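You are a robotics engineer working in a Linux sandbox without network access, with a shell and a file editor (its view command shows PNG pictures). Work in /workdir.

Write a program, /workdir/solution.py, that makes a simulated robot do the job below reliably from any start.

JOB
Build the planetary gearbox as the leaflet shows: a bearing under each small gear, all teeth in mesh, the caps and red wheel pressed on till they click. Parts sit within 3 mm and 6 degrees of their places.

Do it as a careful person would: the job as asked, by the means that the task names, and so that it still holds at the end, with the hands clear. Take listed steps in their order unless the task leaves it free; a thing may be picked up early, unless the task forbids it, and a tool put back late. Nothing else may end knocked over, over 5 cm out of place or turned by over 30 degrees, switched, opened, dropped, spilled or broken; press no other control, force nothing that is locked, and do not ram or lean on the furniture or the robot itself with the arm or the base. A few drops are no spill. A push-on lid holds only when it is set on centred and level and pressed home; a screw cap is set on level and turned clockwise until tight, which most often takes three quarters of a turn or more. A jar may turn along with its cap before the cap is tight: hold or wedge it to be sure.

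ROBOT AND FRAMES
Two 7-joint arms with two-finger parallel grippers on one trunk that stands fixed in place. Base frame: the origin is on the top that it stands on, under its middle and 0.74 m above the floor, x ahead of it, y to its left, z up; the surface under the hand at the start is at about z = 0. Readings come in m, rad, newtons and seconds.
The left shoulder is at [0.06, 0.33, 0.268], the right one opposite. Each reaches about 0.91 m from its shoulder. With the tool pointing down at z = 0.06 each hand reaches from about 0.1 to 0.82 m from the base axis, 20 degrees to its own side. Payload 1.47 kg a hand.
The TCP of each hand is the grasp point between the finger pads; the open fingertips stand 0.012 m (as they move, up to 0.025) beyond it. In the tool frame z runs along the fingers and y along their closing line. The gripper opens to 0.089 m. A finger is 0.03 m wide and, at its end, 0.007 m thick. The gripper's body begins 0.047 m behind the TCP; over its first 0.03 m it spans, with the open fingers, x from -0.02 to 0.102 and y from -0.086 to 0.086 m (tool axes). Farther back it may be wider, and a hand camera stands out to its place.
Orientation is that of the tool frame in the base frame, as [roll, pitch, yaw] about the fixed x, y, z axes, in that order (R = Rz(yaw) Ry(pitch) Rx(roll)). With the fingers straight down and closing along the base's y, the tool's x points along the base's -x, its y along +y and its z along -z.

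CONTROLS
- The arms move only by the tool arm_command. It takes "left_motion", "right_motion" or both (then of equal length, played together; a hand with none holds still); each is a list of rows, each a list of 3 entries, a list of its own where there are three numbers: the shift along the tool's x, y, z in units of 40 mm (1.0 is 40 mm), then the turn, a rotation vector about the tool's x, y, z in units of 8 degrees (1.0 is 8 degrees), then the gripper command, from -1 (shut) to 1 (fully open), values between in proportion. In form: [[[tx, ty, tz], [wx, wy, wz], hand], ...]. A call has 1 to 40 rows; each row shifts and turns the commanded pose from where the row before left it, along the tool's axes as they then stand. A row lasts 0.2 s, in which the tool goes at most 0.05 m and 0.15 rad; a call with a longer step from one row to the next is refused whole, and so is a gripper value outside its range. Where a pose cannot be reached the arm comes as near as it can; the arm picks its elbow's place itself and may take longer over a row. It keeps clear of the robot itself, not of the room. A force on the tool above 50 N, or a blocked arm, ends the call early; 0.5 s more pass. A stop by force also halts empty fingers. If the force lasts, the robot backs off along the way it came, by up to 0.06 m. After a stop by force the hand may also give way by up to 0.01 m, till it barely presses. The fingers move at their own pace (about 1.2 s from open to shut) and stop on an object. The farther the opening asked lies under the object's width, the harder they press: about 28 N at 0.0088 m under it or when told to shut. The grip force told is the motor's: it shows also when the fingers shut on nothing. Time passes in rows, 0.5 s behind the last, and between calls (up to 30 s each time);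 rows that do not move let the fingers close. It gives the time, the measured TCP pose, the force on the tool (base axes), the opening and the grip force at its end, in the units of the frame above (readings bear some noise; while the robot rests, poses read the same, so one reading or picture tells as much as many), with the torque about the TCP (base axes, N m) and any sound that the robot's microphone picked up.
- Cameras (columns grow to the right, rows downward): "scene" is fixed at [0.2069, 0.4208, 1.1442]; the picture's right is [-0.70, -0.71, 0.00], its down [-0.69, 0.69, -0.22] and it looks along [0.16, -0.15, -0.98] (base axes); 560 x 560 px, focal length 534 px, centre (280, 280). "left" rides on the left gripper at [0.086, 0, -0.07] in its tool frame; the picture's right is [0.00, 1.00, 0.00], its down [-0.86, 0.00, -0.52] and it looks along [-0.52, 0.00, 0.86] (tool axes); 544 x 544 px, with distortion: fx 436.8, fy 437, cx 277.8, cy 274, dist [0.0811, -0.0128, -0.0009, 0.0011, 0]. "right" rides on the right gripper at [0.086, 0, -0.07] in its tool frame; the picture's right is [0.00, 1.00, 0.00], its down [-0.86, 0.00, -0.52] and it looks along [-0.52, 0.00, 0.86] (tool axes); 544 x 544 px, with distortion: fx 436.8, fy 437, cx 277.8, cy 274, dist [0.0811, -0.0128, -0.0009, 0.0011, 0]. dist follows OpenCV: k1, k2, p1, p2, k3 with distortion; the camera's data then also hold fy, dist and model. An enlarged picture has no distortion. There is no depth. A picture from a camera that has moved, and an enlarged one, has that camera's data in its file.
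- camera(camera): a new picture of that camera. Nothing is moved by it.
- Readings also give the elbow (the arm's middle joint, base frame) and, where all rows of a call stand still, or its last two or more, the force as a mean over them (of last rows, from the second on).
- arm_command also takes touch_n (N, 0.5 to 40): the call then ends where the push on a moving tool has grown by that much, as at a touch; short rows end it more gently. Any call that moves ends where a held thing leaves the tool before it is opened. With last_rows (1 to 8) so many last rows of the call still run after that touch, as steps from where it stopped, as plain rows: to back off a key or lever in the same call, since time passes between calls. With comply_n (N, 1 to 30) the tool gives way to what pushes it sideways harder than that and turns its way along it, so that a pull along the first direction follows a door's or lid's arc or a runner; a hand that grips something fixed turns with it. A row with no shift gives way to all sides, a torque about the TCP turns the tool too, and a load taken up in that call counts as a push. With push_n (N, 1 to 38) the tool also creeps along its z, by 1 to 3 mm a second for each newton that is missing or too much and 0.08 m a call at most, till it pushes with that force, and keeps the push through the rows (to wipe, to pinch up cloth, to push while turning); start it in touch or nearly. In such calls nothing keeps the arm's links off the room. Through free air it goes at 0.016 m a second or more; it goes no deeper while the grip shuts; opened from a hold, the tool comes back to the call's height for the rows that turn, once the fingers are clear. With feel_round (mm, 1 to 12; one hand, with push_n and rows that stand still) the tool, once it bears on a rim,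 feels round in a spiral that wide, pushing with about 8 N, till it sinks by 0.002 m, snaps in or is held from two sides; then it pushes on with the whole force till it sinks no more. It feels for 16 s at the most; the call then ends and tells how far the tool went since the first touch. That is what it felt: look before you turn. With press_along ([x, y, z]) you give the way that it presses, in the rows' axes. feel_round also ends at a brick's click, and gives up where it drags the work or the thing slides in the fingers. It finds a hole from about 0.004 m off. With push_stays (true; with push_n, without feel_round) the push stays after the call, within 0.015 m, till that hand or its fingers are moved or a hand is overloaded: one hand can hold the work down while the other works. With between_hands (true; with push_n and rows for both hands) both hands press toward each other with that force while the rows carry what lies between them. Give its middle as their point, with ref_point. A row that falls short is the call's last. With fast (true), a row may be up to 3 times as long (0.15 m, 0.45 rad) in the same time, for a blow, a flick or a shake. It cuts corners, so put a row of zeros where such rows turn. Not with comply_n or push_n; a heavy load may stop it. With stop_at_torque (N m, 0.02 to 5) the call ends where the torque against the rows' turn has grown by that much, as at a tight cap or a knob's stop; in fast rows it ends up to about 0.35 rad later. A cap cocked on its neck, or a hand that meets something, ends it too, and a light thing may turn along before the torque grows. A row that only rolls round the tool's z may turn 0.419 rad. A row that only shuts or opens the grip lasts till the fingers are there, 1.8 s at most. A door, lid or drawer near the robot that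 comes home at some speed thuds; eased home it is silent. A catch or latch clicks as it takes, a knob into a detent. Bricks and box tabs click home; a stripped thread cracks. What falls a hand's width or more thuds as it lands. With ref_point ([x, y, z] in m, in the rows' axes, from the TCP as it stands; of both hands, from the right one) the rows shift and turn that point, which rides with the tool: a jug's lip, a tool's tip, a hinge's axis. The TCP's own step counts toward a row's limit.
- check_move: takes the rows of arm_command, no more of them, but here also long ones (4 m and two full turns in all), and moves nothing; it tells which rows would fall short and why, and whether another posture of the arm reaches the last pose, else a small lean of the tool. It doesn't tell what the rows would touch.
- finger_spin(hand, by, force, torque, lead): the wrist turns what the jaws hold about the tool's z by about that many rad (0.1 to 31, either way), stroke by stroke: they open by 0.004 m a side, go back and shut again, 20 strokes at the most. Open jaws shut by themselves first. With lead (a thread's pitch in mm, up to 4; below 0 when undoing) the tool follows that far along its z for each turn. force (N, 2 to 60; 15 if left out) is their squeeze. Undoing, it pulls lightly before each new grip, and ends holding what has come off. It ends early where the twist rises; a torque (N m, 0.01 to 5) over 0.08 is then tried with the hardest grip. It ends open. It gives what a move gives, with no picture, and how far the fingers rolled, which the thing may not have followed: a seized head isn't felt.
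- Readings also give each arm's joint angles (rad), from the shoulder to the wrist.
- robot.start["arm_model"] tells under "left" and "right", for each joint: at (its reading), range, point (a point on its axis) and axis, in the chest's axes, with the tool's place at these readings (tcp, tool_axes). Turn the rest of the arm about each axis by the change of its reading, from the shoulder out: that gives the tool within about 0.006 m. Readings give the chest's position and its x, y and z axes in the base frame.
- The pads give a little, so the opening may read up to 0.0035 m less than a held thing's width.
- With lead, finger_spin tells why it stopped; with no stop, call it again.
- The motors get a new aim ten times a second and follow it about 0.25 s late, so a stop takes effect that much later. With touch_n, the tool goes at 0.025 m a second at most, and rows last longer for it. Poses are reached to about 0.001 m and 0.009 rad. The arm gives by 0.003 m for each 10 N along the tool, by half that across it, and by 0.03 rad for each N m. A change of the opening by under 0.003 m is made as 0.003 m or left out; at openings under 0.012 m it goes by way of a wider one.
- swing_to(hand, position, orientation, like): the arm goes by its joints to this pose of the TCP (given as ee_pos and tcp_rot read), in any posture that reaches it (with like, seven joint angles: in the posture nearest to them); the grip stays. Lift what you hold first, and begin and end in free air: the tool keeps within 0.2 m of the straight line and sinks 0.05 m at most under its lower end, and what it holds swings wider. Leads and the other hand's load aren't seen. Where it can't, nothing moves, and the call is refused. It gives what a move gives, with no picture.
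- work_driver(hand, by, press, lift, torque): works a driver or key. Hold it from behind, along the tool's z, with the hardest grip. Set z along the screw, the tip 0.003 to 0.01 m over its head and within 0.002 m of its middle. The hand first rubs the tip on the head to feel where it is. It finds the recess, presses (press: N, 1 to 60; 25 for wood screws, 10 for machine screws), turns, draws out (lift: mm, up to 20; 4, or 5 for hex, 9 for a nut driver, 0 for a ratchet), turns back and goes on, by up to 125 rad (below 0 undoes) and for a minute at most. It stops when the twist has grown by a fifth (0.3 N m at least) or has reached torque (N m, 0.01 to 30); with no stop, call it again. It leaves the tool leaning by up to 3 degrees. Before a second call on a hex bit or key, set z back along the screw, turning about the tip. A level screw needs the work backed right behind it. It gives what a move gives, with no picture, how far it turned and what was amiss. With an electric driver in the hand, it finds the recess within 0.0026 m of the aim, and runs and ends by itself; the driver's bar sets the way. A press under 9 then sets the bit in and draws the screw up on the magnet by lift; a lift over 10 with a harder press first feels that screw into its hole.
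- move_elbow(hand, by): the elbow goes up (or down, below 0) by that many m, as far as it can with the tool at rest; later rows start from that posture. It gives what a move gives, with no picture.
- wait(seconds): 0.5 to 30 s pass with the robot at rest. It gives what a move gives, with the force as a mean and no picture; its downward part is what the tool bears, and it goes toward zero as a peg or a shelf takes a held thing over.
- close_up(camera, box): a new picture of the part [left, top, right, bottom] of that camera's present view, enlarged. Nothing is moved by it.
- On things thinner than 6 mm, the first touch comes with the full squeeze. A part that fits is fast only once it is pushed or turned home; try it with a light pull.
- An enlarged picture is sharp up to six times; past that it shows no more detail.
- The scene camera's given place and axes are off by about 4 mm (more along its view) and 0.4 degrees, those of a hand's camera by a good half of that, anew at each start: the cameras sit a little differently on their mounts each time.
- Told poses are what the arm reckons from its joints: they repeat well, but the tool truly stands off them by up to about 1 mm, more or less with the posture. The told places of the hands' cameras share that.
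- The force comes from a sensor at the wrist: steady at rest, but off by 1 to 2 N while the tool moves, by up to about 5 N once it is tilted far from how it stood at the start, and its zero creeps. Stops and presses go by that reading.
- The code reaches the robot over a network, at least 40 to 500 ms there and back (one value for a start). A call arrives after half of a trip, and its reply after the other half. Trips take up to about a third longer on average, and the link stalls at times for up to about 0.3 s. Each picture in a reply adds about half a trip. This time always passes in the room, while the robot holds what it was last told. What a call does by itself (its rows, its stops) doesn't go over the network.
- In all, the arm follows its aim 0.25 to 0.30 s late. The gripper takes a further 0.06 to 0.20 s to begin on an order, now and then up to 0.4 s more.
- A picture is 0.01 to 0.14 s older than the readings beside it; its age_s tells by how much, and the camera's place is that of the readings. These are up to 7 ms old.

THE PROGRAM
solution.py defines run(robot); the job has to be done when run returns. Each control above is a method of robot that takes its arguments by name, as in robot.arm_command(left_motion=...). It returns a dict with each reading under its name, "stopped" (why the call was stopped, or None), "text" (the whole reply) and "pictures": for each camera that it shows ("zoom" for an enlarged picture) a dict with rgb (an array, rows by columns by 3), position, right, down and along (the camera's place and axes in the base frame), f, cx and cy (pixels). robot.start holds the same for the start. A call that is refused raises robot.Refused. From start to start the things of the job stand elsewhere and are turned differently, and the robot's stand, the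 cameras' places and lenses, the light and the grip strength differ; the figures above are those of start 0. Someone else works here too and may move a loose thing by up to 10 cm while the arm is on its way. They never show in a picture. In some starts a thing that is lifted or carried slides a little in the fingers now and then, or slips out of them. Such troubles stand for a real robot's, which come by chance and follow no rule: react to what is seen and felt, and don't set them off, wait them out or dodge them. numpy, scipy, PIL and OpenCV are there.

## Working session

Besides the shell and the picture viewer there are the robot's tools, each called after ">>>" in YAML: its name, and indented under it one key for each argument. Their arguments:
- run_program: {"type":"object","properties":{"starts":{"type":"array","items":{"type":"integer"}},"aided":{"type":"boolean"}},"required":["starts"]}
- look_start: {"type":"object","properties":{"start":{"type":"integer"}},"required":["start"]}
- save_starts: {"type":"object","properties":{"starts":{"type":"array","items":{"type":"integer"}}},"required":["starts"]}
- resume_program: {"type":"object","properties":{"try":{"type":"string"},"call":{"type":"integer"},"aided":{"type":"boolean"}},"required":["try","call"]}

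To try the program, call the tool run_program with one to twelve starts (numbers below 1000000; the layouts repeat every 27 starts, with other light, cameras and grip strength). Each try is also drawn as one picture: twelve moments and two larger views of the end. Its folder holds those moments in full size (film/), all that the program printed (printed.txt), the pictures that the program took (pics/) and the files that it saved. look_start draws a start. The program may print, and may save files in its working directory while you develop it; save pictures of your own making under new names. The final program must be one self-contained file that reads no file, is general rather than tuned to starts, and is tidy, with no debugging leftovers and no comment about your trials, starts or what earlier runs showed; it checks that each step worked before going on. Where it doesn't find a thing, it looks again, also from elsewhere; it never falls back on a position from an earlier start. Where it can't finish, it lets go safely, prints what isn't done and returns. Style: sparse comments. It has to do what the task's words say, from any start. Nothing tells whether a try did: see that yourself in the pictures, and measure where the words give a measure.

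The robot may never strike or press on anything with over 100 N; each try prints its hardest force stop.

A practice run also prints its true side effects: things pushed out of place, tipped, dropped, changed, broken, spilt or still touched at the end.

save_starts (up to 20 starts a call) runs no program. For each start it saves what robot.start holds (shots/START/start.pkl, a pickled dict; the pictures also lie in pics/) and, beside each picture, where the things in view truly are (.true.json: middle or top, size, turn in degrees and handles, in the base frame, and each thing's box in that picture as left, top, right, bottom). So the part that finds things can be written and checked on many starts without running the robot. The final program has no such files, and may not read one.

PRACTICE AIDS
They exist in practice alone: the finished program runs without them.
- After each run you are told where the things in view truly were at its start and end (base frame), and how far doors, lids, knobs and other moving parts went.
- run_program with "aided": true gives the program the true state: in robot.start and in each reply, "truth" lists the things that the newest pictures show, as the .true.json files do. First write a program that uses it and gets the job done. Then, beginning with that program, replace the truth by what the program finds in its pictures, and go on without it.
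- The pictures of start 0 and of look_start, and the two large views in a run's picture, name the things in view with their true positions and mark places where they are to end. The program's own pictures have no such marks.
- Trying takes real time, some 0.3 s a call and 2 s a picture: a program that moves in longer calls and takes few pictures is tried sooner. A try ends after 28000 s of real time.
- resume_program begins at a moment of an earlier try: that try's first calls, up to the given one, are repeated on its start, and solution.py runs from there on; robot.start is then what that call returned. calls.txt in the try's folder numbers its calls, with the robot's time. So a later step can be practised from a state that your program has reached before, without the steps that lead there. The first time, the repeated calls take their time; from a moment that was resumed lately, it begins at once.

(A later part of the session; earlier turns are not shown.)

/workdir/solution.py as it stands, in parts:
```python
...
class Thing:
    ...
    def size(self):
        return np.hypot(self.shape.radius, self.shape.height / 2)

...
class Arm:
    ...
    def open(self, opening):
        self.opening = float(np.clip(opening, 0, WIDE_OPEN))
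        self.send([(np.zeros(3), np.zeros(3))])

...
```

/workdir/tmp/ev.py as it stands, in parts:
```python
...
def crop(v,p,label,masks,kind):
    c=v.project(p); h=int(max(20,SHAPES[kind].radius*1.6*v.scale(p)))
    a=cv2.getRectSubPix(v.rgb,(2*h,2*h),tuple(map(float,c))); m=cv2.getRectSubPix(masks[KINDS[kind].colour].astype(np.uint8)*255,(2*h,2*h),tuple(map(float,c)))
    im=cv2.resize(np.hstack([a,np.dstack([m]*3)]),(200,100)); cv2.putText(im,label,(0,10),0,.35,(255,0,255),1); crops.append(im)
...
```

>>> run_program:
  starts: [9183,9187,9188,9189,9192,9193,9195,9198,9199,9202,9204,9206]

```text
start 9183: the program ran to its end; ended at 1290 s after 631 calls; force stops 1, the hardest at 50 N; side effects: none; picture: runs/035_start9183/film.png
truly, at the start (base frame, m): gearbox base middle [0.287, 0.134, 0.03], turned -84.0 degrees; ball bearing middle [0.348, 0.417, 0.016], turned -64.0 degrees; ball bearing middle [0.365, 0.381, 0.016], turned -64.0 degrees; ball bearing middle [0.383, 0.345, 0.016], turned -64.0 degrees; ball bearing middle [0.4, 0.309, 0.016], turned -64.0 degrees; sun gear middle [0.245, 0.423, 0.025], turned 23.0 degrees; planet gear middle [0.261, 0.335, 0.013], turned 49.0 degrees; planet gear middle [0.161, 0.243, 0.013], turned -80.0 degrees; ring gear middle [0.118, 0.481, 0.008], turned -89.0 degrees; spacer middle [0.41, 0.054, 0.015], turned -61.0 degrees; spacer middle [0.22, -0.289, 0.015], turned -114.0 degrees; spacer middle [0.318, -0.24, 0.015], turned -143.0 degrees; spacer middle [0.254, -0.236, 0.015], turned -53.0 degrees; cover frame middle [0.156, -0.112, 0.01], turned 174.0 degrees; locking cap middle [0.459, -0.088, 0.008], turned 64.0 degrees; locking cap middle [0.117, 0.076, 0.008], turned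 165.0 degrees
truly, at the end (base frame, m): gearbox base middle [0.289, 0.134, 0.03], turned -83.0 degrees; ball bearing middle [0.275, 0.102, 0.018], turned -158.0 degrees; ball bearing middle [0.267, 0.164, 0.018], turned -77.0 degrees; sun gear middle [0.289, 0.135, 0.039], turned 66.0 degrees; planet gear middle [0.275, 0.102, 0.027], turned 171.0 degrees; planet gear middle [0.267, 0.164, 0.027], turned 53.0 degrees; planet gear middle [0.325, 0.139, 0.027], turned -99.0 degrees; ring gear middle [0.288, 0.135, 0.02], turned 57.0 degrees; spacer middle [0.355, 0.082, 0.027], turned -164.0 degrees; spacer middle [0.223, 0.187, 0.027], turned -150.0 degrees; spacer middle [0.342, 0.201, 0.027], turned -106.0 degrees; spacer middle [0.236, 0.068, 0.027], turned 38.0 degrees; cover frame middle [0.289, 0.135, 0.045], turned 97.0 degrees; locking cap middle [0.222, 0.187, 0.058], turned -173.0 degrees; locking cap middle [0.236, 0.068, 0.058], turned 143.0 degrees; locking cap middle [0.341, 0.201, 0.058], turned 174.0 degrees
Setback with the planet: the planet is not between the fingers.
Setback with the planet: the planet is no longer there.
Setback with the planet: the planet has slipped out.
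Setback with the spacer: the spacer has slipped out.
Setback with the spacer: the spacer has slipped out.
Setback with the spacer: there is no way to bring the spacer to its place.
The gearbox is built.

start 9187: the program ran to its end; ended at 1100 s after 544 calls; force stops 0; side effects: none; picture: runs/035_start9187/film.png
truly, at the start (base frame, m): gearbox base middle [0.347, 0.204, 0.03], turned -120.0 degrees; ball bearing middle [0.578, 0.256, 0.016], turned -134.0 degrees; ball bearing middle [0.55, 0.228, 0.016], turned -134.0 degrees; ball bearing middle [0.522, 0.199, 0.016], turned -134.0 degrees; ball bearing middle [0.494, 0.171, 0.016], turned -134.0 degrees; sun gear middle [0.627, 0.339, 0.025], turned -141.0 degrees; planet gear middle [0.694, 0.417, 0.013], turned 28.0 degrees; planet gear middle [0.556, 0.58, 0.013], turned 165.0 degrees; planet gear middle [0.748, 0.294, 0.013], turned -67.0 degrees; ring gear middle [0.431, 0.402, 0.008], turned 20.0 degrees; spacer middle [0.073, 0.066, 0.015], turned -78.0 degrees; spacer middle [0.206, -0.139, 0.015], turned -71.0 degrees; spacer middle [0.349, -0.149, 0.015], turned -123.0 degrees; cover frame middle [0.24, 0.057, 0.014], turned -135.0 degrees; locking cap middle [0.105, 0.018, 0.008], turned 165.0 degrees; locking cap middle [0.34, -0.019, 0.008], turned 111.0 degrees
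truly, at the end (base frame, m): gearbox base middle [0.348, 0.205, 0.03], turned -120.0 degrees; sun gear middle [0.349, 0.206, 0.039], turned -180.0 degrees; planet gear middle [0.38, 0.187, 0.027], turned -17.0 degrees; planet gear middle [0.317, 0.187, 0.027], turned 166.0 degrees; planet gear middle [0.349, 0.241, 0.027], turned 15.0 degrees; ring gear middle [0.349, 0.205, 0.02], turned 10.0 degrees; spacer middle [0.267, 0.183, 0.027], turned 141.0 degrees; spacer middle [0.326, 0.287, 0.027], turned -67.0 degrees; spacer middle [0.37, 0.123, 0.027], turned 154.0 degrees; spacer middle [0.43, 0.227, 0.027], turned -178.0 degrees; cover frame middle [0.349, 0.206, 0.045], turned -120.0 degrees; locking cap middle [0.43, 0.227, 0.058], turned -90.0 degrees; locking cap middle [0.326, 0.287, 0.058], turned -23.0 degrees; locking cap middle [0.266, 0.183, 0.058], turned -141.0 degrees; locking cap middle [0.37, 0.123, 0.058], turned -22.0 degrees; drive wheel middle [0.349, 0.206, 0.061], turned 162.0 degrees
Setback with the cap: the cap has slipped out.
Setback with the cap: the cap has slipped out.
The gearbox is built.

start 9188: the program ran to its end; ended at 923 s after 489 calls; force stops 0; side effects: none; picture: runs/035_start9188/film.png
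truly, at the start (base frame, m): gearbox base middle [0.565, 0.111, 0.03], turned 10.0 degrees; ball bearing middle [0.727, -0.144, 0.016], turned 176.0 degrees; ball bearing middle [0.687, -0.141, 0.016], turned 176.0 degrees; ball bearing middle [0.647, -0.138, 0.016], turned 176.0 degrees; ball bearing middle [0.607, -0.135, 0.016], turned 176.0 degrees; sun gear middle [0.746, -0.06, 0.025], turned 49.0 degrees; planet gear middle [0.76, 0.203, 0.013], turned 98.0 degrees; planet gear middle [0.647, 0.24, 0.013], turned 151.0 degrees; planet gear middle [0.873, -0.262, 0.013], turned -18.0 degrees; ring gear middle [0.771, 0.055, 0.008], turned 178.0 degrees; spacer middle [0.15, -0.16, 0.015], turned 116.0 degrees; spacer middle [0.43, 0.104, 0.015], turned -71.0 degrees; spacer middle [0.393, 0.165, 0.015], turned -39.0 degrees; spacer middle [0.33, -0.097, 0.015], turned -93.0 degrees; cover frame middle [0.323, 0.008, 0.014], turned 171.0 degrees; locking cap middle [0.359, -0.133, 0.008], turned -88.0 degrees
truly, at the end (base frame, m): gearbox base middle [0.566, 0.11, 0.03], turned 9.0 degrees; sun gear middle [0.566, 0.11, 0.039], turned 69.0 degrees; planet gear middle [0.538, 0.087, 0.027], turned 145.0 degrees; planet gear middle [0.561, 0.145, 0.027], turned 84.0 degrees; planet gear middle [0.6, 0.097, 0.027], turned -36.0 degrees; ring gear middle [0.566, 0.11, 0.02], turned -91.0 degrees; spacer middle [0.635, 0.06, 0.027], turned -103.0 degrees; spacer middle [0.616, 0.179, 0.027], turned -166.0 degrees; spacer middle [0.497, 0.159, 0.027], turned -45.0 degrees; spacer middle [0.517, 0.041, 0.027], turned -158.0 degrees; cover frame middle [0.566, 0.11, 0.045], turned -171.0 degrees; locking cap middle [0.516, 0.041, 0.058], turned 10.0 degrees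; locking cap middle [0.635, 0.061, 0.058], turned -109.0 degrees; locking cap middle [0.497, 0.16, 0.058], turned -115.0 degrees; locking cap middle [0.615, 0.179, 0.058], turned -154.0 degrees; drive wheel middle [0.566, 0.11, 0.061], turned 125.0 degrees
Setback with the planet: the fingers met something above the planet.
The gearbox is built.

start 9189: the program ran to its end; ended at 867 s after 463 calls; force stops 0; side effects: none; picture: runs/035_start9189/film.png
truly, at the start (base frame, m): gearbox base middle [0.319, -0.111, 0.03], turned -45.0 degrees; ball bearing middle [0.276, 0.141, 0.016], turned -46.0 degrees; ball bearing middle [0.304, 0.112, 0.016], turned -46.0 degrees; ball bearing middle [0.332, 0.083, 0.016], turned -46.0 degrees; ball bearing middle [0.36, 0.055, 0.016], turned -46.0 degrees; sun gear middle [-0.022, -0.099, 0.025], turned -98.0 degrees; planet gear middle [0.182, -0.234, 0.013], turned 115.0 degrees; planet gear middle [0.147, 0.249, 0.013], turned -72.0 degrees; planet gear middle [0.122, 0.162, 0.013], turned 102.0 degrees; ring gear middle [0.185, -0.004, 0.008], turned -35.0 degrees; spacer middle [0.607, -0.218, 0.015], turned 25.0 degrees; spacer middle [0.733, -0.253, 0.015], turned 152.0 degrees; spacer middle [0.566, -0.172, 0.015], turned 13.0 degrees; spacer middle [0.629, -0.311, 0.015], turned 113.0 degrees; cover frame middle [0.442, -0.283, 0.014], turned -47.0 degrees; locking cap middle [0.532, -0.359, 0.008], turned 20.0 degrees
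truly, at the end (base frame, m): gearbox base middle [0.321, -0.111, 0.03], turned -45.0 degrees; ball bearing middle [0.331, -0.146, 0.018], turned -60.0 degrees; sun gear middle [0.322, -0.111, 0.039], turned -14.0 degrees; planet gear middle [0.287, -0.102, 0.027], turned 91.0 degrees; planet gear middle [0.331, -0.146, 0.027], turned 29.0 degrees; planet gear middle [0.347, -0.085, 0.027], turned 90.0 degrees; ring gear middle [0.321, -0.111, 0.02], turned -25.0 degrees; spacer middle [0.321, -0.196, 0.027], turned 101.0 degrees; spacer middle [0.237, -0.111, 0.027], turned -22.0 degrees; spacer middle [0.321, -0.026, 0.027], turned -46.0 degrees; spacer middle [0.406, -0.111, 0.027], turned -68.0 degrees; cover frame middle [0.322, -0.111, 0.045], turned -45.0 degrees; locking cap middle [0.321, -0.026, 0.058], turned 95.0 degrees; locking cap middle [0.236, -0.111, 0.058], turned 31.0 degrees; locking cap middle [0.406, -0.111, 0.058], turned -135.0 degrees; locking cap middle [0.321, -0.196, 0.058], turned -132.0 degrees
Setback with the planet: the fingers met something above the planet.
The gearbox is built.

start 9192: the program ran to its end; ended at 1169 s after 504 calls; force stops 0; side effects: none; picture: runs/035_start9192/film.png
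truly, at the start (base frame, m): gearbox base middle [0.322, 0.178, 0.03], turned -135.0 degrees; ball bearing middle [0.536, 0.199, 0.016], turned -143.0 degrees; ball bearing middle [0.504, 0.175, 0.016], turned -143.0 degrees; ball bearing middle [0.472, 0.151, 0.016], turned -143.0 degrees; ball bearing middle [0.44, 0.127, 0.016], turned -143.0 degrees; sun gear middle [0.577, 0.416, 0.025], turned 89.0 degrees; planet gear middle [0.486, 0.522, 0.013], turned 162.0 degrees; planet gear middle [0.239, 0.301, 0.013], turned -1.0 degrees; planet gear middle [0.557, 0.286, 0.013], turned -45.0 degrees; ring gear middle [0.413, 0.374, 0.008], turned -163.0 degrees; spacer middle [0.12, 0.211, 0.015], turned 27.0 degrees; spacer middle [0.359, 0.016, 0.015], turned -13.0 degrees; spacer middle [0.117, -0.062, 0.015], turned -71.0 degrees; spacer middle [-0.059, 0.093, 0.015], turned 31.0 degrees; cover frame middle [0.145, 0.093, 0.013], turned 49.0 degrees; locking cap middle [0.191, -0.153, 0.008], turned -53.0 degrees
truly, at the end (base frame, m): gearbox base middle [0.323, 0.179, 0.03], turned -135.0 degrees; sun gear middle [0.323, 0.18, 0.039], turned 46.0 degrees; planet gear middle [0.288, 0.17, 0.027], turned 120.0 degrees; planet gear middle [0.333, 0.214, 0.027], turned 29.0 degrees; planet gear middle [0.349, 0.154, 0.027], turned -91.0 degrees; ring gear middle [0.324, 0.18, 0.02], turned -135.0 degrees; spacer middle [0.238, 0.18, 0.027], turned 113.0 degrees; spacer middle [0.322, 0.095, 0.027], turned 120.0 degrees; spacer middle [0.408, 0.179, 0.027], turned -57.0 degrees; spacer middle [0.324, 0.264, 0.027], turned -23.0 degrees; cover frame middle [0.323, 0.18, 0.045], turned 135.0 degrees; locking cap middle [0.323, 0.095, 0.058], turned -38.0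 degrees; locking cap middle [0.238, 0.18, 0.058], turned 8.0 degrees; locking cap middle [0.324, 0.264, 0.058], turned 75.0 degrees; locking cap middle [0.408, 0.179, 0.058], turned -51.0 degrees; drive wheel middle [0.323, 0.18, 0.061], turned 116.0 degrees
Setback with the cover: the fingers met something above the cover.
Setback with the cover: the cover is no longer there.
The gearbox is built.

start 9193: the program ran to its end; ended at 961 s after 429 calls; force stops 0; side effects: none; picture: runs/035_start9193/film.png
truly, at the start (base frame, m): gearbox base middle [0.325, -0.104, 0.03], turned -149.0 degrees; ball bearing middle [0.217, 0.131, 0.016], turned -51.0 degrees; ball bearing middle [0.242, 0.099, 0.016], turned -51.0 degrees; ball bearing middle [0.267, 0.068, 0.016], turned -51.0 degrees; ball bearing middle [0.292, 0.037, 0.016], turned -51.0 degrees; sun gear middle [0.068, -0.073, 0.025], turned -31.0 degrees; planet gear middle [0.048, 0.155, 0.013], turned 85.0 degrees; planet gear middle [0.174, 0.193, 0.013], turned 2.0 degrees; planet gear middle [0.179, -0.171, 0.013], turned 148.0 degrees; ring gear middle [0.169, -0.005, 0.008], turned -41.0 degrees; spacer middle [0.387, -0.416, 0.015], turned 64.0 degrees; spacer middle [0.429, -0.029, 0.015], turned 90.0 degrees; spacer middle [0.663, -0.344, 0.015], turned -161.0 degrees; spacer middle [0.351, -0.441, 0.015], turned 155.0 degrees; cover frame middle [0.472, -0.259, 0.014], turned -63.0 degrees; locking cap middle [0.291, -0.441, 0.008], turned -158.0 degrees
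truly, at the end (base frame, m): gearbox base middle [0.326, -0.103, 0.03], turned -149.0 degrees; ball bearing middle [0.29, -0.103, 0.018], turned -49.0 degrees; ball bearing middle [0.344, -0.071, 0.018], turned -96.0 degrees; sun gear middle [0.326, -0.102, 0.039], turned 1.0 degrees; planet gear middle [0.29, -0.103, 0.027], turned 45.0 degrees; planet gear middle [0.343, -0.071, 0.027], turned -12.0 degrees; planet gear middle [0.345, -0.133, 0.027], turned 165.0 degrees; ring gear middle [0.326, -0.102, 0.02], turned -139.0 degrees; spacer middle [0.408, -0.123, 0.027], turned -116.0 degrees; spacer middle [0.305, -0.185, 0.027], turned 92.0 degrees; spacer middle [0.243, -0.082, 0.027], turned 8.0 degrees; spacer middle [0.346, -0.02, 0.027], turned -115.0 degrees; cover frame middle [0.326, -0.102, 0.045], turned 31.0 degrees; locking cap middle [0.408, -0.123, 0.058], turned -127.0 degrees; locking cap middle [0.244, -0.082, 0.058], turned -55.0 degrees; locking cap middle [0.346, -0.02, 0.058], turned -54.0 degrees
Setback with the bearing: the bearing has slipped out.
The gearbox is built.

start 9195: the program ran to its end; ended at 896 s after 458 calls; force stops 0; side effects: none; picture: runs/035_start9195/film.png
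truly, at the start (base frame, m): gearbox base middle [0.357, -0.23, 0.03], turned 37.0 degrees; ball bearing middle [0.304, 0.088, 0.016], turned -29.0 degrees; ball bearing middle [0.339, 0.069, 0.016], turned -29.0 degrees; ball bearing middle [0.374, 0.05, 0.016], turned -29.0 degrees; ball bearing middle [0.409, 0.03, 0.016], turned -29.0 degrees; sun gear middle [0.105, -0.012, 0.025], turned 39.0 degrees; planet gear middle [0.284, -0.034, 0.013], turned 60.0 degrees; planet gear middle [0.166, 0.063, 0.013], turned 38.0 degrees; ring gear middle [0.207, -0.125, 0.008], turned -44.0 degrees; spacer middle [0.512, -0.545, 0.015], turned -136.0 degrees; spacer middle [0.645, -0.48, 0.015], turned 85.0 degrees; spacer middle [0.762, -0.255, 0.015], turned 73.0 degrees; spacer middle [0.51, -0.178, 0.015], turned 123.0 degrees; cover frame middle [0.528, -0.322, 0.011], turned -49.0 degrees; locking cap middle [0.597, -0.405, 0.008], turned -47.0 degrees; locking cap middle [0.409, -0.398, 0.008], turned 38.0 degrees
truly, at the end (base frame, m): gearbox base middle [0.358, -0.23, 0.03], turned 37.0 degrees; sun gear middle [0.358, -0.23, 0.039], turned -22.0 degrees; planet gear middle [0.394, -0.226, 0.027], turned 171.0 degrees; planet gear middle [0.337, -0.202, 0.027], turned 111.0 degrees; planet gear middle [0.345, -0.263, 0.027], turned 23.0 degrees; ring gear middle [0.359, -0.231, 0.02], turned -63.0 degrees; spacer middle [0.346, -0.315, 0.027], turned -26.0 degrees; spacer middle [0.273, -0.219, 0.027], turned 63.0 degrees; spacer middle [0.369, -0.147, 0.027], turned -166.0 degrees; cover frame middle [0.358, -0.231, 0.045], turned -53.0 degrees; locking cap middle [0.274, -0.219, 0.058], turned -25.0 degrees; locking cap middle [0.37, -0.146, 0.058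], turned 120.0 degrees; locking cap middle [0.442, -0.242, 0.058], turned -165.0 degrees; locking cap middle [0.346, -0.314, 0.058], turned 124.0 degrees; drive wheel middle [0.358, -0.23, 0.061], turned -85.0 degrees; bearing holder middle [0.357, 0.059, 0.009], turned -29.0 degrees
Setback with the bearing: the bearing does not go in.
Setback with the sun: what looked like a sun is none.
The gearbox is built.

start 9198: the program ran to its end; ended at 892 s after 442 calls; force stops 0; side effects: none; picture: runs/035_start9198/film.png
truly, at the start (base frame, m): gearbox base middle [0.362, 0.147, 0.03], turned -110.0 degrees; ball bearing middle [0.391, 0.447, 0.016], turned -83.0 degrees; ball bearing middle [0.396, 0.407, 0.016], turned -83.0 degrees; ball bearing middle [0.4, 0.367, 0.016], turned -83.0 degrees; ball bearing middle [0.405, 0.328, 0.016], turned -83.0 degrees; sun gear middle [0.441, 0.516, 0.025], turned -159.0 degrees; planet gear middle [0.31, 0.633, 0.013], turned -104.0 degrees; planet gear middle [0.207, 0.2, 0.013], turned -162.0 degrees; planet gear middle [0.23, 0.531, 0.013], turned 34.0 degrees; ring gear middle [0.264, 0.341, 0.008], turned -102.0 degrees; spacer middle [0.104, -0.215, 0.015], turned -95.0 degrees; spacer middle [0.219, -0.176, 0.015], turned -4.0 degrees; spacer middle [0.539, -0.135, 0.015], turned 90.0 degrees; spacer middle [0.436, -0.122, 0.015], turned 56.0 degrees; cover frame middle [0.319, -0.07, 0.014], turned -90.0 degrees; locking cap middle [0.175, -0.113, 0.008], turned -48.0 degrees
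truly, at the end (base frame, m): gearbox base middle [0.363, 0.147, 0.03], turned -110.0 degrees; sun gear middle [0.364, 0.147, 0.039], turned 129.0 degrees; planet gear middle [0.336, 0.123, 0.027], turned -125.0 degrees; planet gear middle [0.357, 0.182, 0.027], turned -124.0 degrees; planet gear middle [0.397, 0.134, 0.027], turned -37.0 degrees; ring gear middle [0.363, 0.146, 0.02], turned -110.0 degrees; spacer middle [0.286, 0.111, 0.027], turned -97.0 degrees; spacer middle [0.328, 0.224, 0.027], turned -87.0 degrees; spacer middle [0.399, 0.069, 0.027], turned 20.0 degrees; cover frame middle [0.364, 0.147, 0.045], turned -20.0 degrees; locking cap middle [0.399, 0.07, 0.058], turned -24.0 degrees; locking cap middle [0.328, 0.224, 0.058], turned -18.0 degrees; locking cap middle [0.286, 0.111, 0.058], turned -38.0 degrees; locking cap middle [0.44, 0.182, 0.058], turned -88.0 degrees; drive wheel middle [0.364, 0.147, 0.061], turned -85.0 degrees; cover rest middle [0.318, -0.07, 0.005], turned -90.0 degrees
The gearbox is built.

start 9199: the program ran to its end; ended at 1026 s after 494 calls; force stops 0; side effects: none; picture: runs/035_start9199/film.png
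truly, at the start (base frame, m): gearbox base middle [0.287, 0.061, 0.03], turned 0.0 degrees; ball bearing middle [0.395, 0.3, 0.016], turned -90.0 degrees; ball bearing middle [0.395, 0.26, 0.016], turned -90.0 degrees; ball bearing middle [0.395, 0.22, 0.016], turned -90.0 degrees; ball bearing middle [0.395, 0.18, 0.016], turned -90.0 degrees; sun gear middle [0.527, 0.407, 0.025], turned -71.0 degrees; planet gear middle [0.333, 0.402, 0.013], turned 99.0 degrees; planet gear middle [0.406, 0.394, 0.013], turned -4.0 degrees; planet gear middle [0.258, 0.419, 0.013], turned 34.0 degrees; ring gear middle [0.217, 0.264, 0.008], turned -83.0 degrees; spacer middle [0.195, -0.36, 0.015], turned -137.0 degrees; spacer middle [0.429, -0.283, 0.015], turned 147.0 degrees; spacer middle [0.429, -0.018, 0.015], turned -53.0 degrees; cover frame middle [0.307, -0.142, 0.012], turned -21.0 degrees; locking cap middle [0.472, -0.268, 0.008], turned -87.0 degrees; locking cap middle [0.396, -0.34, 0.008], turned -142.0 degrees
truly, at the end (base frame, m): gearbox base middle [0.289, 0.06, 0.03], turned 1.0 degrees; sun gear middle [0.289, 0.06, 0.039], turned -89.0 degrees; planet gear middle [0.259, 0.041, 0.027], turned 106.0 degrees; planet gear middle [0.289, 0.096, 0.027], turned -105.0 degrees; planet gear middle [0.321, 0.043, 0.027], turned -44.0 degrees; ring gear middle [0.29, 0.06, 0.02], turned -109.0 degrees; spacer middle [0.35, 0.001, 0.027], turned -107.0 degrees; spacer middle [0.23, -0.001, 0.027], turned 76.0 degrees; spacer middle [0.348, 0.121, 0.027], turned -166.0 degrees; spacer middle [0.228, 0.119, 0.027], turned -143.0 degrees; cover frame middle [0.29, 0.06, 0.045], turned 1.0 degrees; locking cap middle [0.228, 0.119, 0.058], turned 17.0 degrees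; locking cap middle [0.23, -0.001, 0.058], turned -80.0 degrees; locking cap middle [0.348, 0.121, 0.058], turned -142.0 degrees; locking cap middle [0.35, 0.001, 0.058], turned 45.0 degrees; drive wheel middle [0.289, 0.06, 0.061], turned -10.0 degrees
Setback with the cover: the cover has slipped out.
Setback with the cap: the cap has slipped out.
The gearbox is built.

start 9202: the program ran to its end; ended at 888 s after 453 calls; force stops 0; side effects: none; picture: runs/035_start9202/film.png
truly, at the start (base frame, m): gearbox base middle [0.293, 0.053, 0.03], turned 94.0 degrees; ball bearing middle [0.394, 0.35, 0.016], turned -114.0 degrees; ball bearing middle [0.378, 0.313, 0.016], turned -114.0 degrees; ball bearing middle [0.362, 0.276, 0.016], turned -114.0 degrees; ball bearing middle [0.346, 0.24, 0.016], turned -114.0 degrees; sun gear middle [0.369, 0.448, 0.025], turned -76.0 degrees; planet gear middle [0.26, 0.322, 0.013], turned -176.0 degrees; planet gear middle [0.473, 0.353, 0.013], turned 68.0 degrees; planet gear middle [0.283, 0.435, 0.013], turned 29.0 degrees; ring gear middle [0.085, 0.161, 0.008], turned 89.0 degrees; spacer middle [0.121, -0.061, 0.015], turned -65.0 degrees; spacer middle [0.422, -0.242, 0.015], turned -40.0 degrees; spacer middle [0.249, -0.268, 0.015], turned -143.0 degrees; spacer middle [0.136, -0.118, 0.015], turned 153.0 degrees; cover frame middle [0.28, -0.14, 0.014], turned -90.0 degrees; locking cap middle [0.424, -0.131, 0.008], turned -107.0 degrees
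truly, at the end (base frame, m): gearbox base middle [0.295, 0.053, 0.03], turned 95.0 degrees; sun gear middle [0.295, 0.054, 0.039], turned -145.0 degrees; planet gear middle [0.316, 0.024, 0.027], turned -130.0 degrees; planet gear middle [0.31, 0.086, 0.027], turned -69.0 degrees; planet gear middle [0.259, 0.05, 0.027], turned -9.0 degrees; ring gear middle [0.295, 0.053, 0.02], turned 106.0 degrees; spacer middle [0.35, 0.118, 0.027], turned 61.0 degrees; spacer middle [0.24, -0.011, 0.027], turned 11.0 degrees; spacer middle [0.36, -0.002, 0.027], turned -108.0 degrees; spacer middle [0.23, 0.108, 0.027], turned -143.0 degrees; cover frame middle [0.295, 0.054, 0.045], turned -85.0 degrees; locking cap middle [0.23, 0.108, 0.058], turned -13.0 degrees; locking cap middle [0.35, 0.118, 0.058], turned -15.0 degrees; locking cap middle [0.24, -0.012, 0.058], turned -120.0 degrees; locking cap middle [0.36, -0.001, 0.058], turned -100.0 degrees; drive wheel middle [0.295, 0.054, 0.061], turned 98.0 degrees
Setback with the planet: the planet is not between the fingers.
Setback with the planet: the planet is no longer there.
The gearbox is built.

start 9204: the program ran to its end; ended at 1095 s after 531 calls; force stops 0; side effects: none; picture: runs/035_start9204/film.png
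truly, at the start (base frame, m): gearbox base middle [0.388, 0.234, 0.03], turned -139.0 degrees; ball bearing middle [0.657, 0.382, 0.016], turned -116.0 degrees; ball bearing middle [0.639, 0.346, 0.016], turned -116.0 degrees; ball bearing middle [0.621, 0.31, 0.016], turned -116.0 degrees; ball bearing middle [0.604, 0.274, 0.016], turned -116.0 degrees; sun gear middle [0.417, 0.612, 0.025], turned 158.0 degrees; planet gear middle [0.513, 0.44, 0.013], turned 38.0 degrees; planet gear middle [0.667, 0.644, 0.013], turned -26.0 degrees; planet gear middle [0.623, 0.519, 0.013], turned -154.0 degrees; ring gear middle [0.336, 0.471, 0.008], turned 83.0 degrees; spacer middle [0.095, 0.224, 0.015], turned 161.0 degrees; spacer middle [0.212, 0.262, 0.015], turned 176.0 degrees; cover frame middle [0.27, 0.038, 0.012], turned -137.0 degrees; locking cap middle [0.133, -0.011, 0.008], turned -128.0 degrees; locking cap middle [0.18, 0.37, 0.008], turned 10.0 degrees; locking cap middle [0.08, 0.087, 0.008], turned 92.0 degrees
truly, at the end (base frame, m): gearbox base middle [0.39, 0.234, 0.03], turned -139.0 degrees; sun gear middle [0.39, 0.235, 0.039], turned 101.0 degrees; planet gear middle [0.413, 0.208, 0.027], turned -35.0 degrees; planet gear middle [0.354, 0.228, 0.027], turned -64.0 degrees; planet gear middle [0.401, 0.269, 0.027], turned -92.0 degrees; ring gear middle [0.389, 0.235, 0.02], turned 41.0 degrees; spacer middle [0.395, 0.319, 0.027], turned 172.0 degrees; spacer middle [0.384, 0.15, 0.027], turned -148.0 degrees; spacer middle [0.305, 0.241, 0.027], turned -35.0 degrees; spacer middle [0.474, 0.229, 0.027], turned 172.0 degrees; cover frame middle [0.39, 0.235, 0.045], turned -49.0 degrees; locking cap middle [0.395, 0.319, 0.058], turned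 -90.0 degrees; locking cap middle [0.305, 0.24, 0.058], turned 53.0 degrees; locking cap middle [0.474, 0.229, 0.058], turned 134.0 degrees; locking cap middle [0.384, 0.15, 0.058], turned -49.0 degrees; drive wheel middle [0.39, 0.235, 0.061], turned -45.0 degrees
Setback with the spacer: the fingers met something above the spacer.
Setback with the cover: the fingers met something above the cover.
Setback with the cover: what looked like a cover is none.
Setback with the cap: the cap does not go in.
The gearbox is built.

start 9206: the program ran to its end; ended at 1191 s after 577 calls; force stops 0; side effects: none; picture: runs/035_start9206/film.png
truly, at the start (base frame, m): gearbox base middle [0.304, 0.203, 0.03], turned -128.0 degrees; ball bearing middle [0.576, 0.323, 0.016], turned -126.0 degrees; ball bearing middle [0.552, 0.291, 0.016], turned -126.0 degrees; ball bearing middle [0.529, 0.258, 0.016], turned -126.0 degrees; ball bearing middle [0.506, 0.226, 0.016], turned -126.0 degrees; sun gear middle [0.504, 0.616, 0.025], turned -155.0 degrees; planet gear middle [0.276, 0.486, 0.013], turned 95.0 degrees; planet gear middle [0.644, 0.28, 0.013], turned -127.0 degrees; planet gear middle [0.65, 0.379, 0.013], turned -158.0 degrees; ring gear middle [0.393, 0.357, 0.008], turned -130.0 degrees; spacer middle [0.112, 0.211, 0.015], turned -124.0 degrees; spacer middle [-0.082, 0.103, 0.015], turned -22.0 degrees; spacer middle [0.255, -0.072, 0.015], turned -76.0 degrees; spacer middle [0.394, 0.126, 0.015], turned -115.0 degrees; cover frame middle [0.17, 0.057, 0.014], turned -135.0 degrees; locking cap middle [0.182, 0.301, 0.008], turned -103.0 degrees
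truly, at the end (base frame, m): gearbox base middle [0.305, 0.203, 0.03], turned -129.0 degrees; sun gear middle [0.306, 0.203, 0.039], turned 139.0 degrees; planet gear middle [0.333, 0.18, 0.027], turned 7.0 degrees; planet gear middle [0.272, 0.19, 0.027], turned -143.0 degrees; planet gear middle [0.312, 0.239, 0.027], turned 97.0 degrees; ring gear middle [0.306, 0.203, 0.02], turned -139.0 degrees; spacer middle [0.221, 0.195, 0.027], turned -161.0 degrees; spacer middle [0.297, 0.288, 0.027], turned 119.0 degrees; spacer middle [0.389, 0.212, 0.027], turned 95.0 degrees; spacer middle [0.314, 0.119, 0.027], turned 162.0 degrees; cover frame middle [0.306, 0.203, 0.045], turned -129.0 degrees; locking cap middle [0.297, 0.288, 0.058], turned 40.0 degrees; locking cap middle [0.39, 0.212, 0.058], turned -135.0 degrees; locking cap middle [0.221, 0.195, 0.058], turned 15.0 degrees; locking cap middle [0.314, 0.119, 0.058], turned -163.0 degrees; drive wheel middle [0.306, 0.203, 0.061], turned -170.0 degrees
Setback with the wheel: the left arm would meet the robot.
The gearbox is built.
```

```bash
cd /workdir; cmp solution.py tmp/final_035.py && echo same; python - <<'E'
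import glob, json, numpy as np
from PIL import Image, ImageDraw
tiles=[]
for r in sorted(glob.glob('runs/035_*')):
    last=sorted(glob.glob(r+'/film/*.png'))[-1]
    im=Image.open(last).convert('RGB'); a=np.array(im).astype(int)
    R,G,B=a[...,0],a[...,1],a[...,2]
    blue=(B>R+40)&(B>G+25)&(B>70)
    import cv2
    s=cv2.GaussianBlur(blue.astype(np.float32),(0,0),8); y,x=np.unravel_index(s.argmax(),s.shape)
    h=int(.14*im.size[0])
    t=im.crop((x-h,y-h,x+h,y+h)).resize((330,330),Image.LANCZOS); ImageDraw.Draw(t).text((4,4),r[-4:],fill=(255,255,0)); tiles.append(np.array(t))
print(im.size)
Image.fromarray(np.vstack([np.hstack(tiles[i:i+4]) for i in (0,4,8)])).save('tmp/a.png')
# mesh phases from the true turns (degrees of planet turn away from tooth-in-gap)
data={9183:((.289,.135,66),[(.275,.102,171),(.267,.164,53),(.325,.139,-99)],57),
9187:((.349,.206,-180),[(.38,.187,-17),(.317,.187,166),(.349,.241,15)],10),
9188:((.566,.11,69),[(.538,.087,145),(.561,.145,84),(.6,.097,-36)],-91),
9189:((.322,-.111,-14),[(.287,-.102,91),(.331,-.146,29),(.347,-.085,90)],-25),
9192:((.323,.18,46),[(.288,.17,120),(.333,.214,29),(.349,.154,-91)],-135),
9193:((.326,-.102,1),[(.29,-.103,45),(.343,-.071,-12),(.345,-.133,165)],-139),
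9195:((.358,-.23,-22),[(.394,-.226,171),(.337,-.202,111),(.345,-.263,23)],-63),
9198:((.364,.147,129),[(.336,.123,-125),(.357,.182,-124),(.397,.134,-37)],-110),
9199:((.289,.06,-89),[(.259,.041,106),(.289,.096,-105),(.321,.043,-44)],-109),
9202:((.295,.054,-145),[(.316,.024,-130),(.31,.086,-69),(.259,.05,-9)],106),
9204:((.39,.235,101),[(.413,.208,-35),(.354,.228,-64),(.401,.269,-92)],41),
9206:((.306,.203,139),[(.333,.18,7),(.272,.19,-143),(.312,.239,97)],-139)}
base={9183:-83,9187:-120,9188:9,9189:-45,9192:-135,9193:-149,9195:37,9198:-110,9199:1,9202:95,9204:-139,9206:-129}
w=lambda a,p:(a+p/2)%p-p/2
for k,((x,y,s),ps,ring) in data.items():
    b=base[k]
    print(k,'sun-planet',[round(w((p-b)+(s-b)-15,30)) for _,_,p in ps],'planet-ring',[round(w((p-b)-3*(ring-b-5),30)) for _,_,p in ps])
E
```

```text
same
(640, 400)
9183 sun-planet [-2, 0, -2] planet-ring [-1, 1, -1]
9187 sun-planet [-2, 1, 0] planet-ring [-2, 1, 0]
9188 sun-planet [1, 0, 0] planet-ring [1, 0, 0]
9189 sun-planet [2, 0, 1] planet-ring [1, -1, 0]
9192 sun-planet [1, 0, 0] planet-ring [0, -1, -1]
9193 sun-planet [-1, 2, -1] planet-ring [-1, 2, -1]
9195 sun-planet [0, 0, 2] planet-ring [-1, -1, 1]
9198 sun-planet [-1, 0, -3] planet-ring [0, 1, -2]
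9199 sun-planet [0, -1, 0] planet-ring [0, -1, 0]
9202 sun-planet [0, 1, 1] planet-ring [-3, -2, -2]
9204 sun-planet [-1, 0, 2] planet-ring [-1, 0, 2]
9206 sun-planet [-1, -1, -1] planet-ring [1, 1, 1]
```

View /workdir/tmp/a.png

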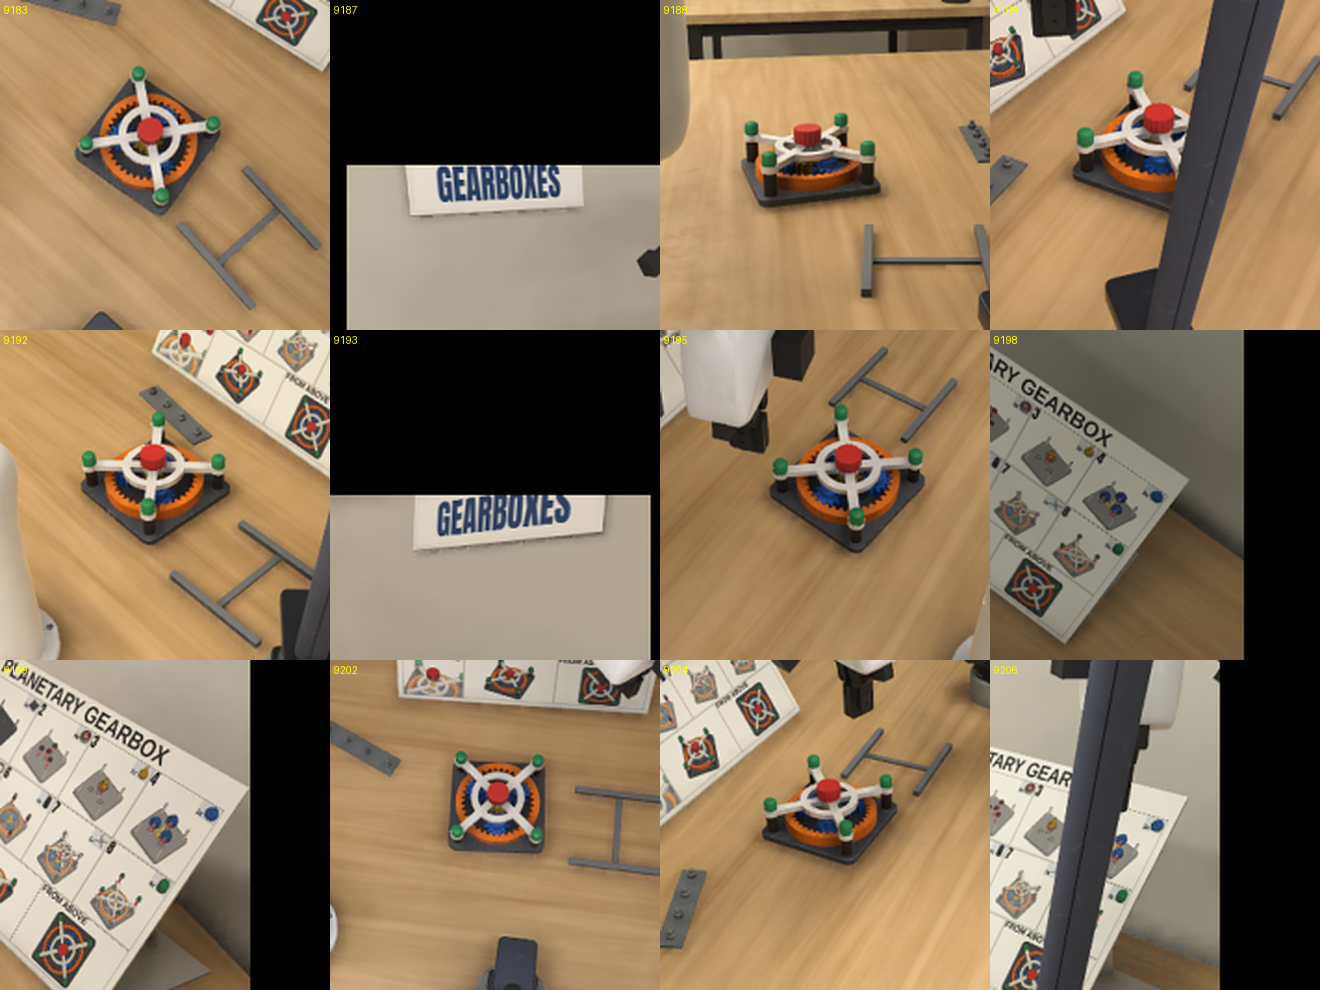

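```bash
cd /workdir; cmp solution.py tmp/final_035.py && echo same; ls runs/035_start9193 runs/035_start9193/film; echo; cat runs/035_start9193/printed.txt | tail -20; echo; ls runs/035_start9183; cat runs/035_start9183/printed.txt | tail -30; grep -n -i -E "force|stop" runs/035_start9183/calls.txt | head -20; head -5 runs/035_start9183/calls.txt
```

```text
same
runs/035_start9193:
calls.txt
film
film.png
pics
printed.txt
solution.py

runs/035_start9193/film:
00_0s.png
01_49s.png
02_77s.png
03_120s.png
04_178s.png
05_228s.png
06_317s.png
07_397s.png
08_550s.png
09_759s.png
10_848s.png
11_961s.png

Setback with the bearing: the bearing has slipped out.
The gearbox is built.

calls.txt
film
film.png
pics
printed.txt
solution.py
Setback with the planet: the planet is not between the fingers.
Setback with the planet: the planet is no longer there.
Setback with the planet: the planet has slipped out.
Setback with the spacer: the spacer has slipped out.
Setback with the spacer: the spacer has slipped out.
Setback with the spacer: there is no way to bring the spacer to its place.
The gearbox is built.
1 11.9 s swing_to
2 13.9 s swing_to
3 15.9 s swing_to
4 16.1 s camera
5 18.9 s swing_to
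```

View /workdir/runs/035_start9193/film.png

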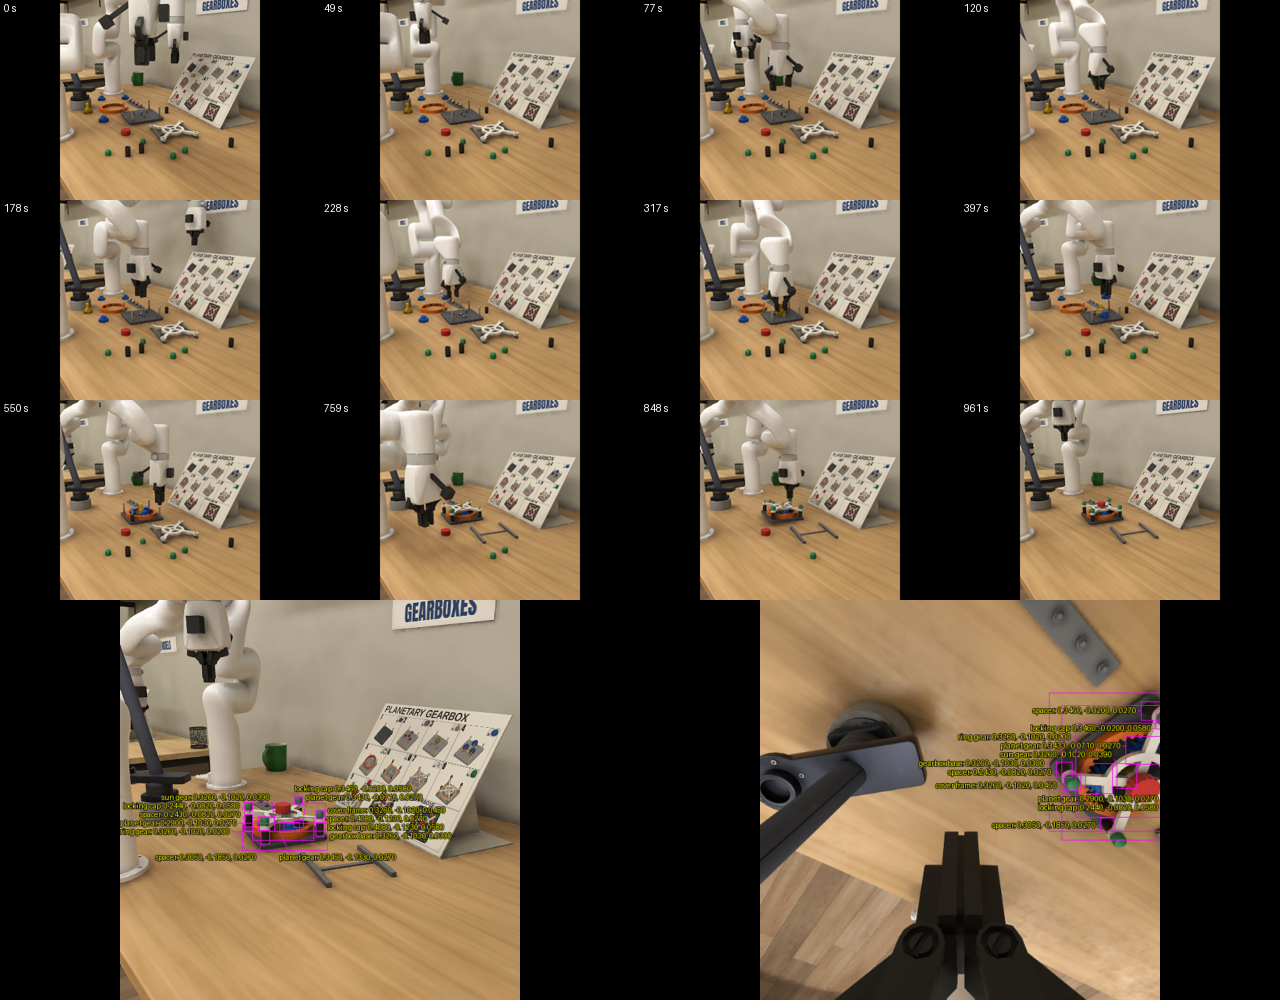

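```bash
cd /workdir; for d in runs/035_start*; do echo "== $d  $(tail -1 $d/calls.txt)"; cat $d/printed.txt; done
python - <<'E'
from PIL import Image
import glob
fs=sorted(glob.glob('runs/035_start*/film/11_*.png'))
im=Image.open('runs/035_start9193/film/11_961s.png'); print(im.size)
W,H=im.size
c=im.crop((int(.26*W),int(.44*H),int(.58*W),int(.68*H)))
c=c.resize((c.width*5,c.height*5),Image.LANCZOS); c.save('tmp/end9193.png'); print(c.size)
E
ls runs/035_start9193/pics | tail -6
```

```text
== runs/035_start9183  629 1289.4 s swing_to
Setback with the planet: the planet is not between the fingers.
Setback with the planet: the planet is no longer there.
Setback with the planet: the planet has slipped out.
Setback with the spacer: the spacer has slipped out.
Setback with the spacer: the spacer has slipped out.
Setback with the spacer: there is no way to bring the spacer to its place.
The gearbox is built.
== runs/035_start9187  544 1100.2 s swing_to
Setback with the cap: the cap has slipped out.
Setback with the cap: the cap has slipped out.
The gearbox is built.
== runs/035_start9188  489 922.9 s swing_to
Setback with the planet: the fingers met something above the planet.
The gearbox is built.
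== runs/035_start9189  463 867.2 s swing_to
Setback with the planet: the fingers met something above the planet.
The gearbox is built.
== runs/035_start9192  504 1169.2 s swing_to
Setback with the cover: the fingers met something above the cover.
Setback with the cover: the cover is no longer there.
The gearbox is built.
== runs/035_start9193  429 961.1 s swing_to
Setback with the bearing: the bearing has slipped out.
The gearbox is built.
== runs/035_start9195  458 896.1 s swing_to
Setback with the bearing: the bearing does not go in.
Setback with the sun: what looked like a sun is none.
The gearbox is built.
== runs/035_start9198  442 891.5 s swing_to
The gearbox is built.
== runs/035_start9199  494 1025.6 s swing_to
Setback with the cover: the cover has slipped out.
Setback with the cap: the cap has slipped out.
The gearbox is built.
== runs/035_start9202  453 887.7 s swing_to
Setback with the planet: the planet is not between the fingers.
Setback with the planet: the planet is no longer there.
The gearbox is built.
== runs/035_start9204  531 1094.5 s swing_to
Setback with the spacer: the fingers met something above the spacer.
Setback with the cover: the fingers met something above the cover.
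Setback with the cover: what looked like a cover is none.
Setback with the cap: the cap does not go in.
The gearbox is built.
== runs/035_start9206  564 1191.0 s swing_to
Setback with the wheel: the left arm would meet the robot.
The gearbox is built.
(640, 400)
(1025, 480)
464_right.json
464_right.png
466_zoom.json
466_zoom.png
470_zoom.json
470_zoom.png
```

View /workdir/tmp/end9193.png

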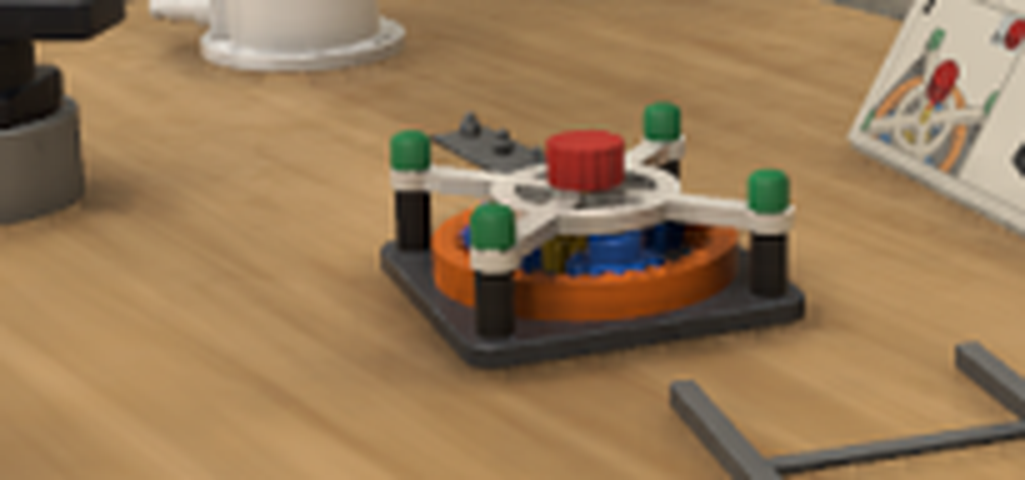

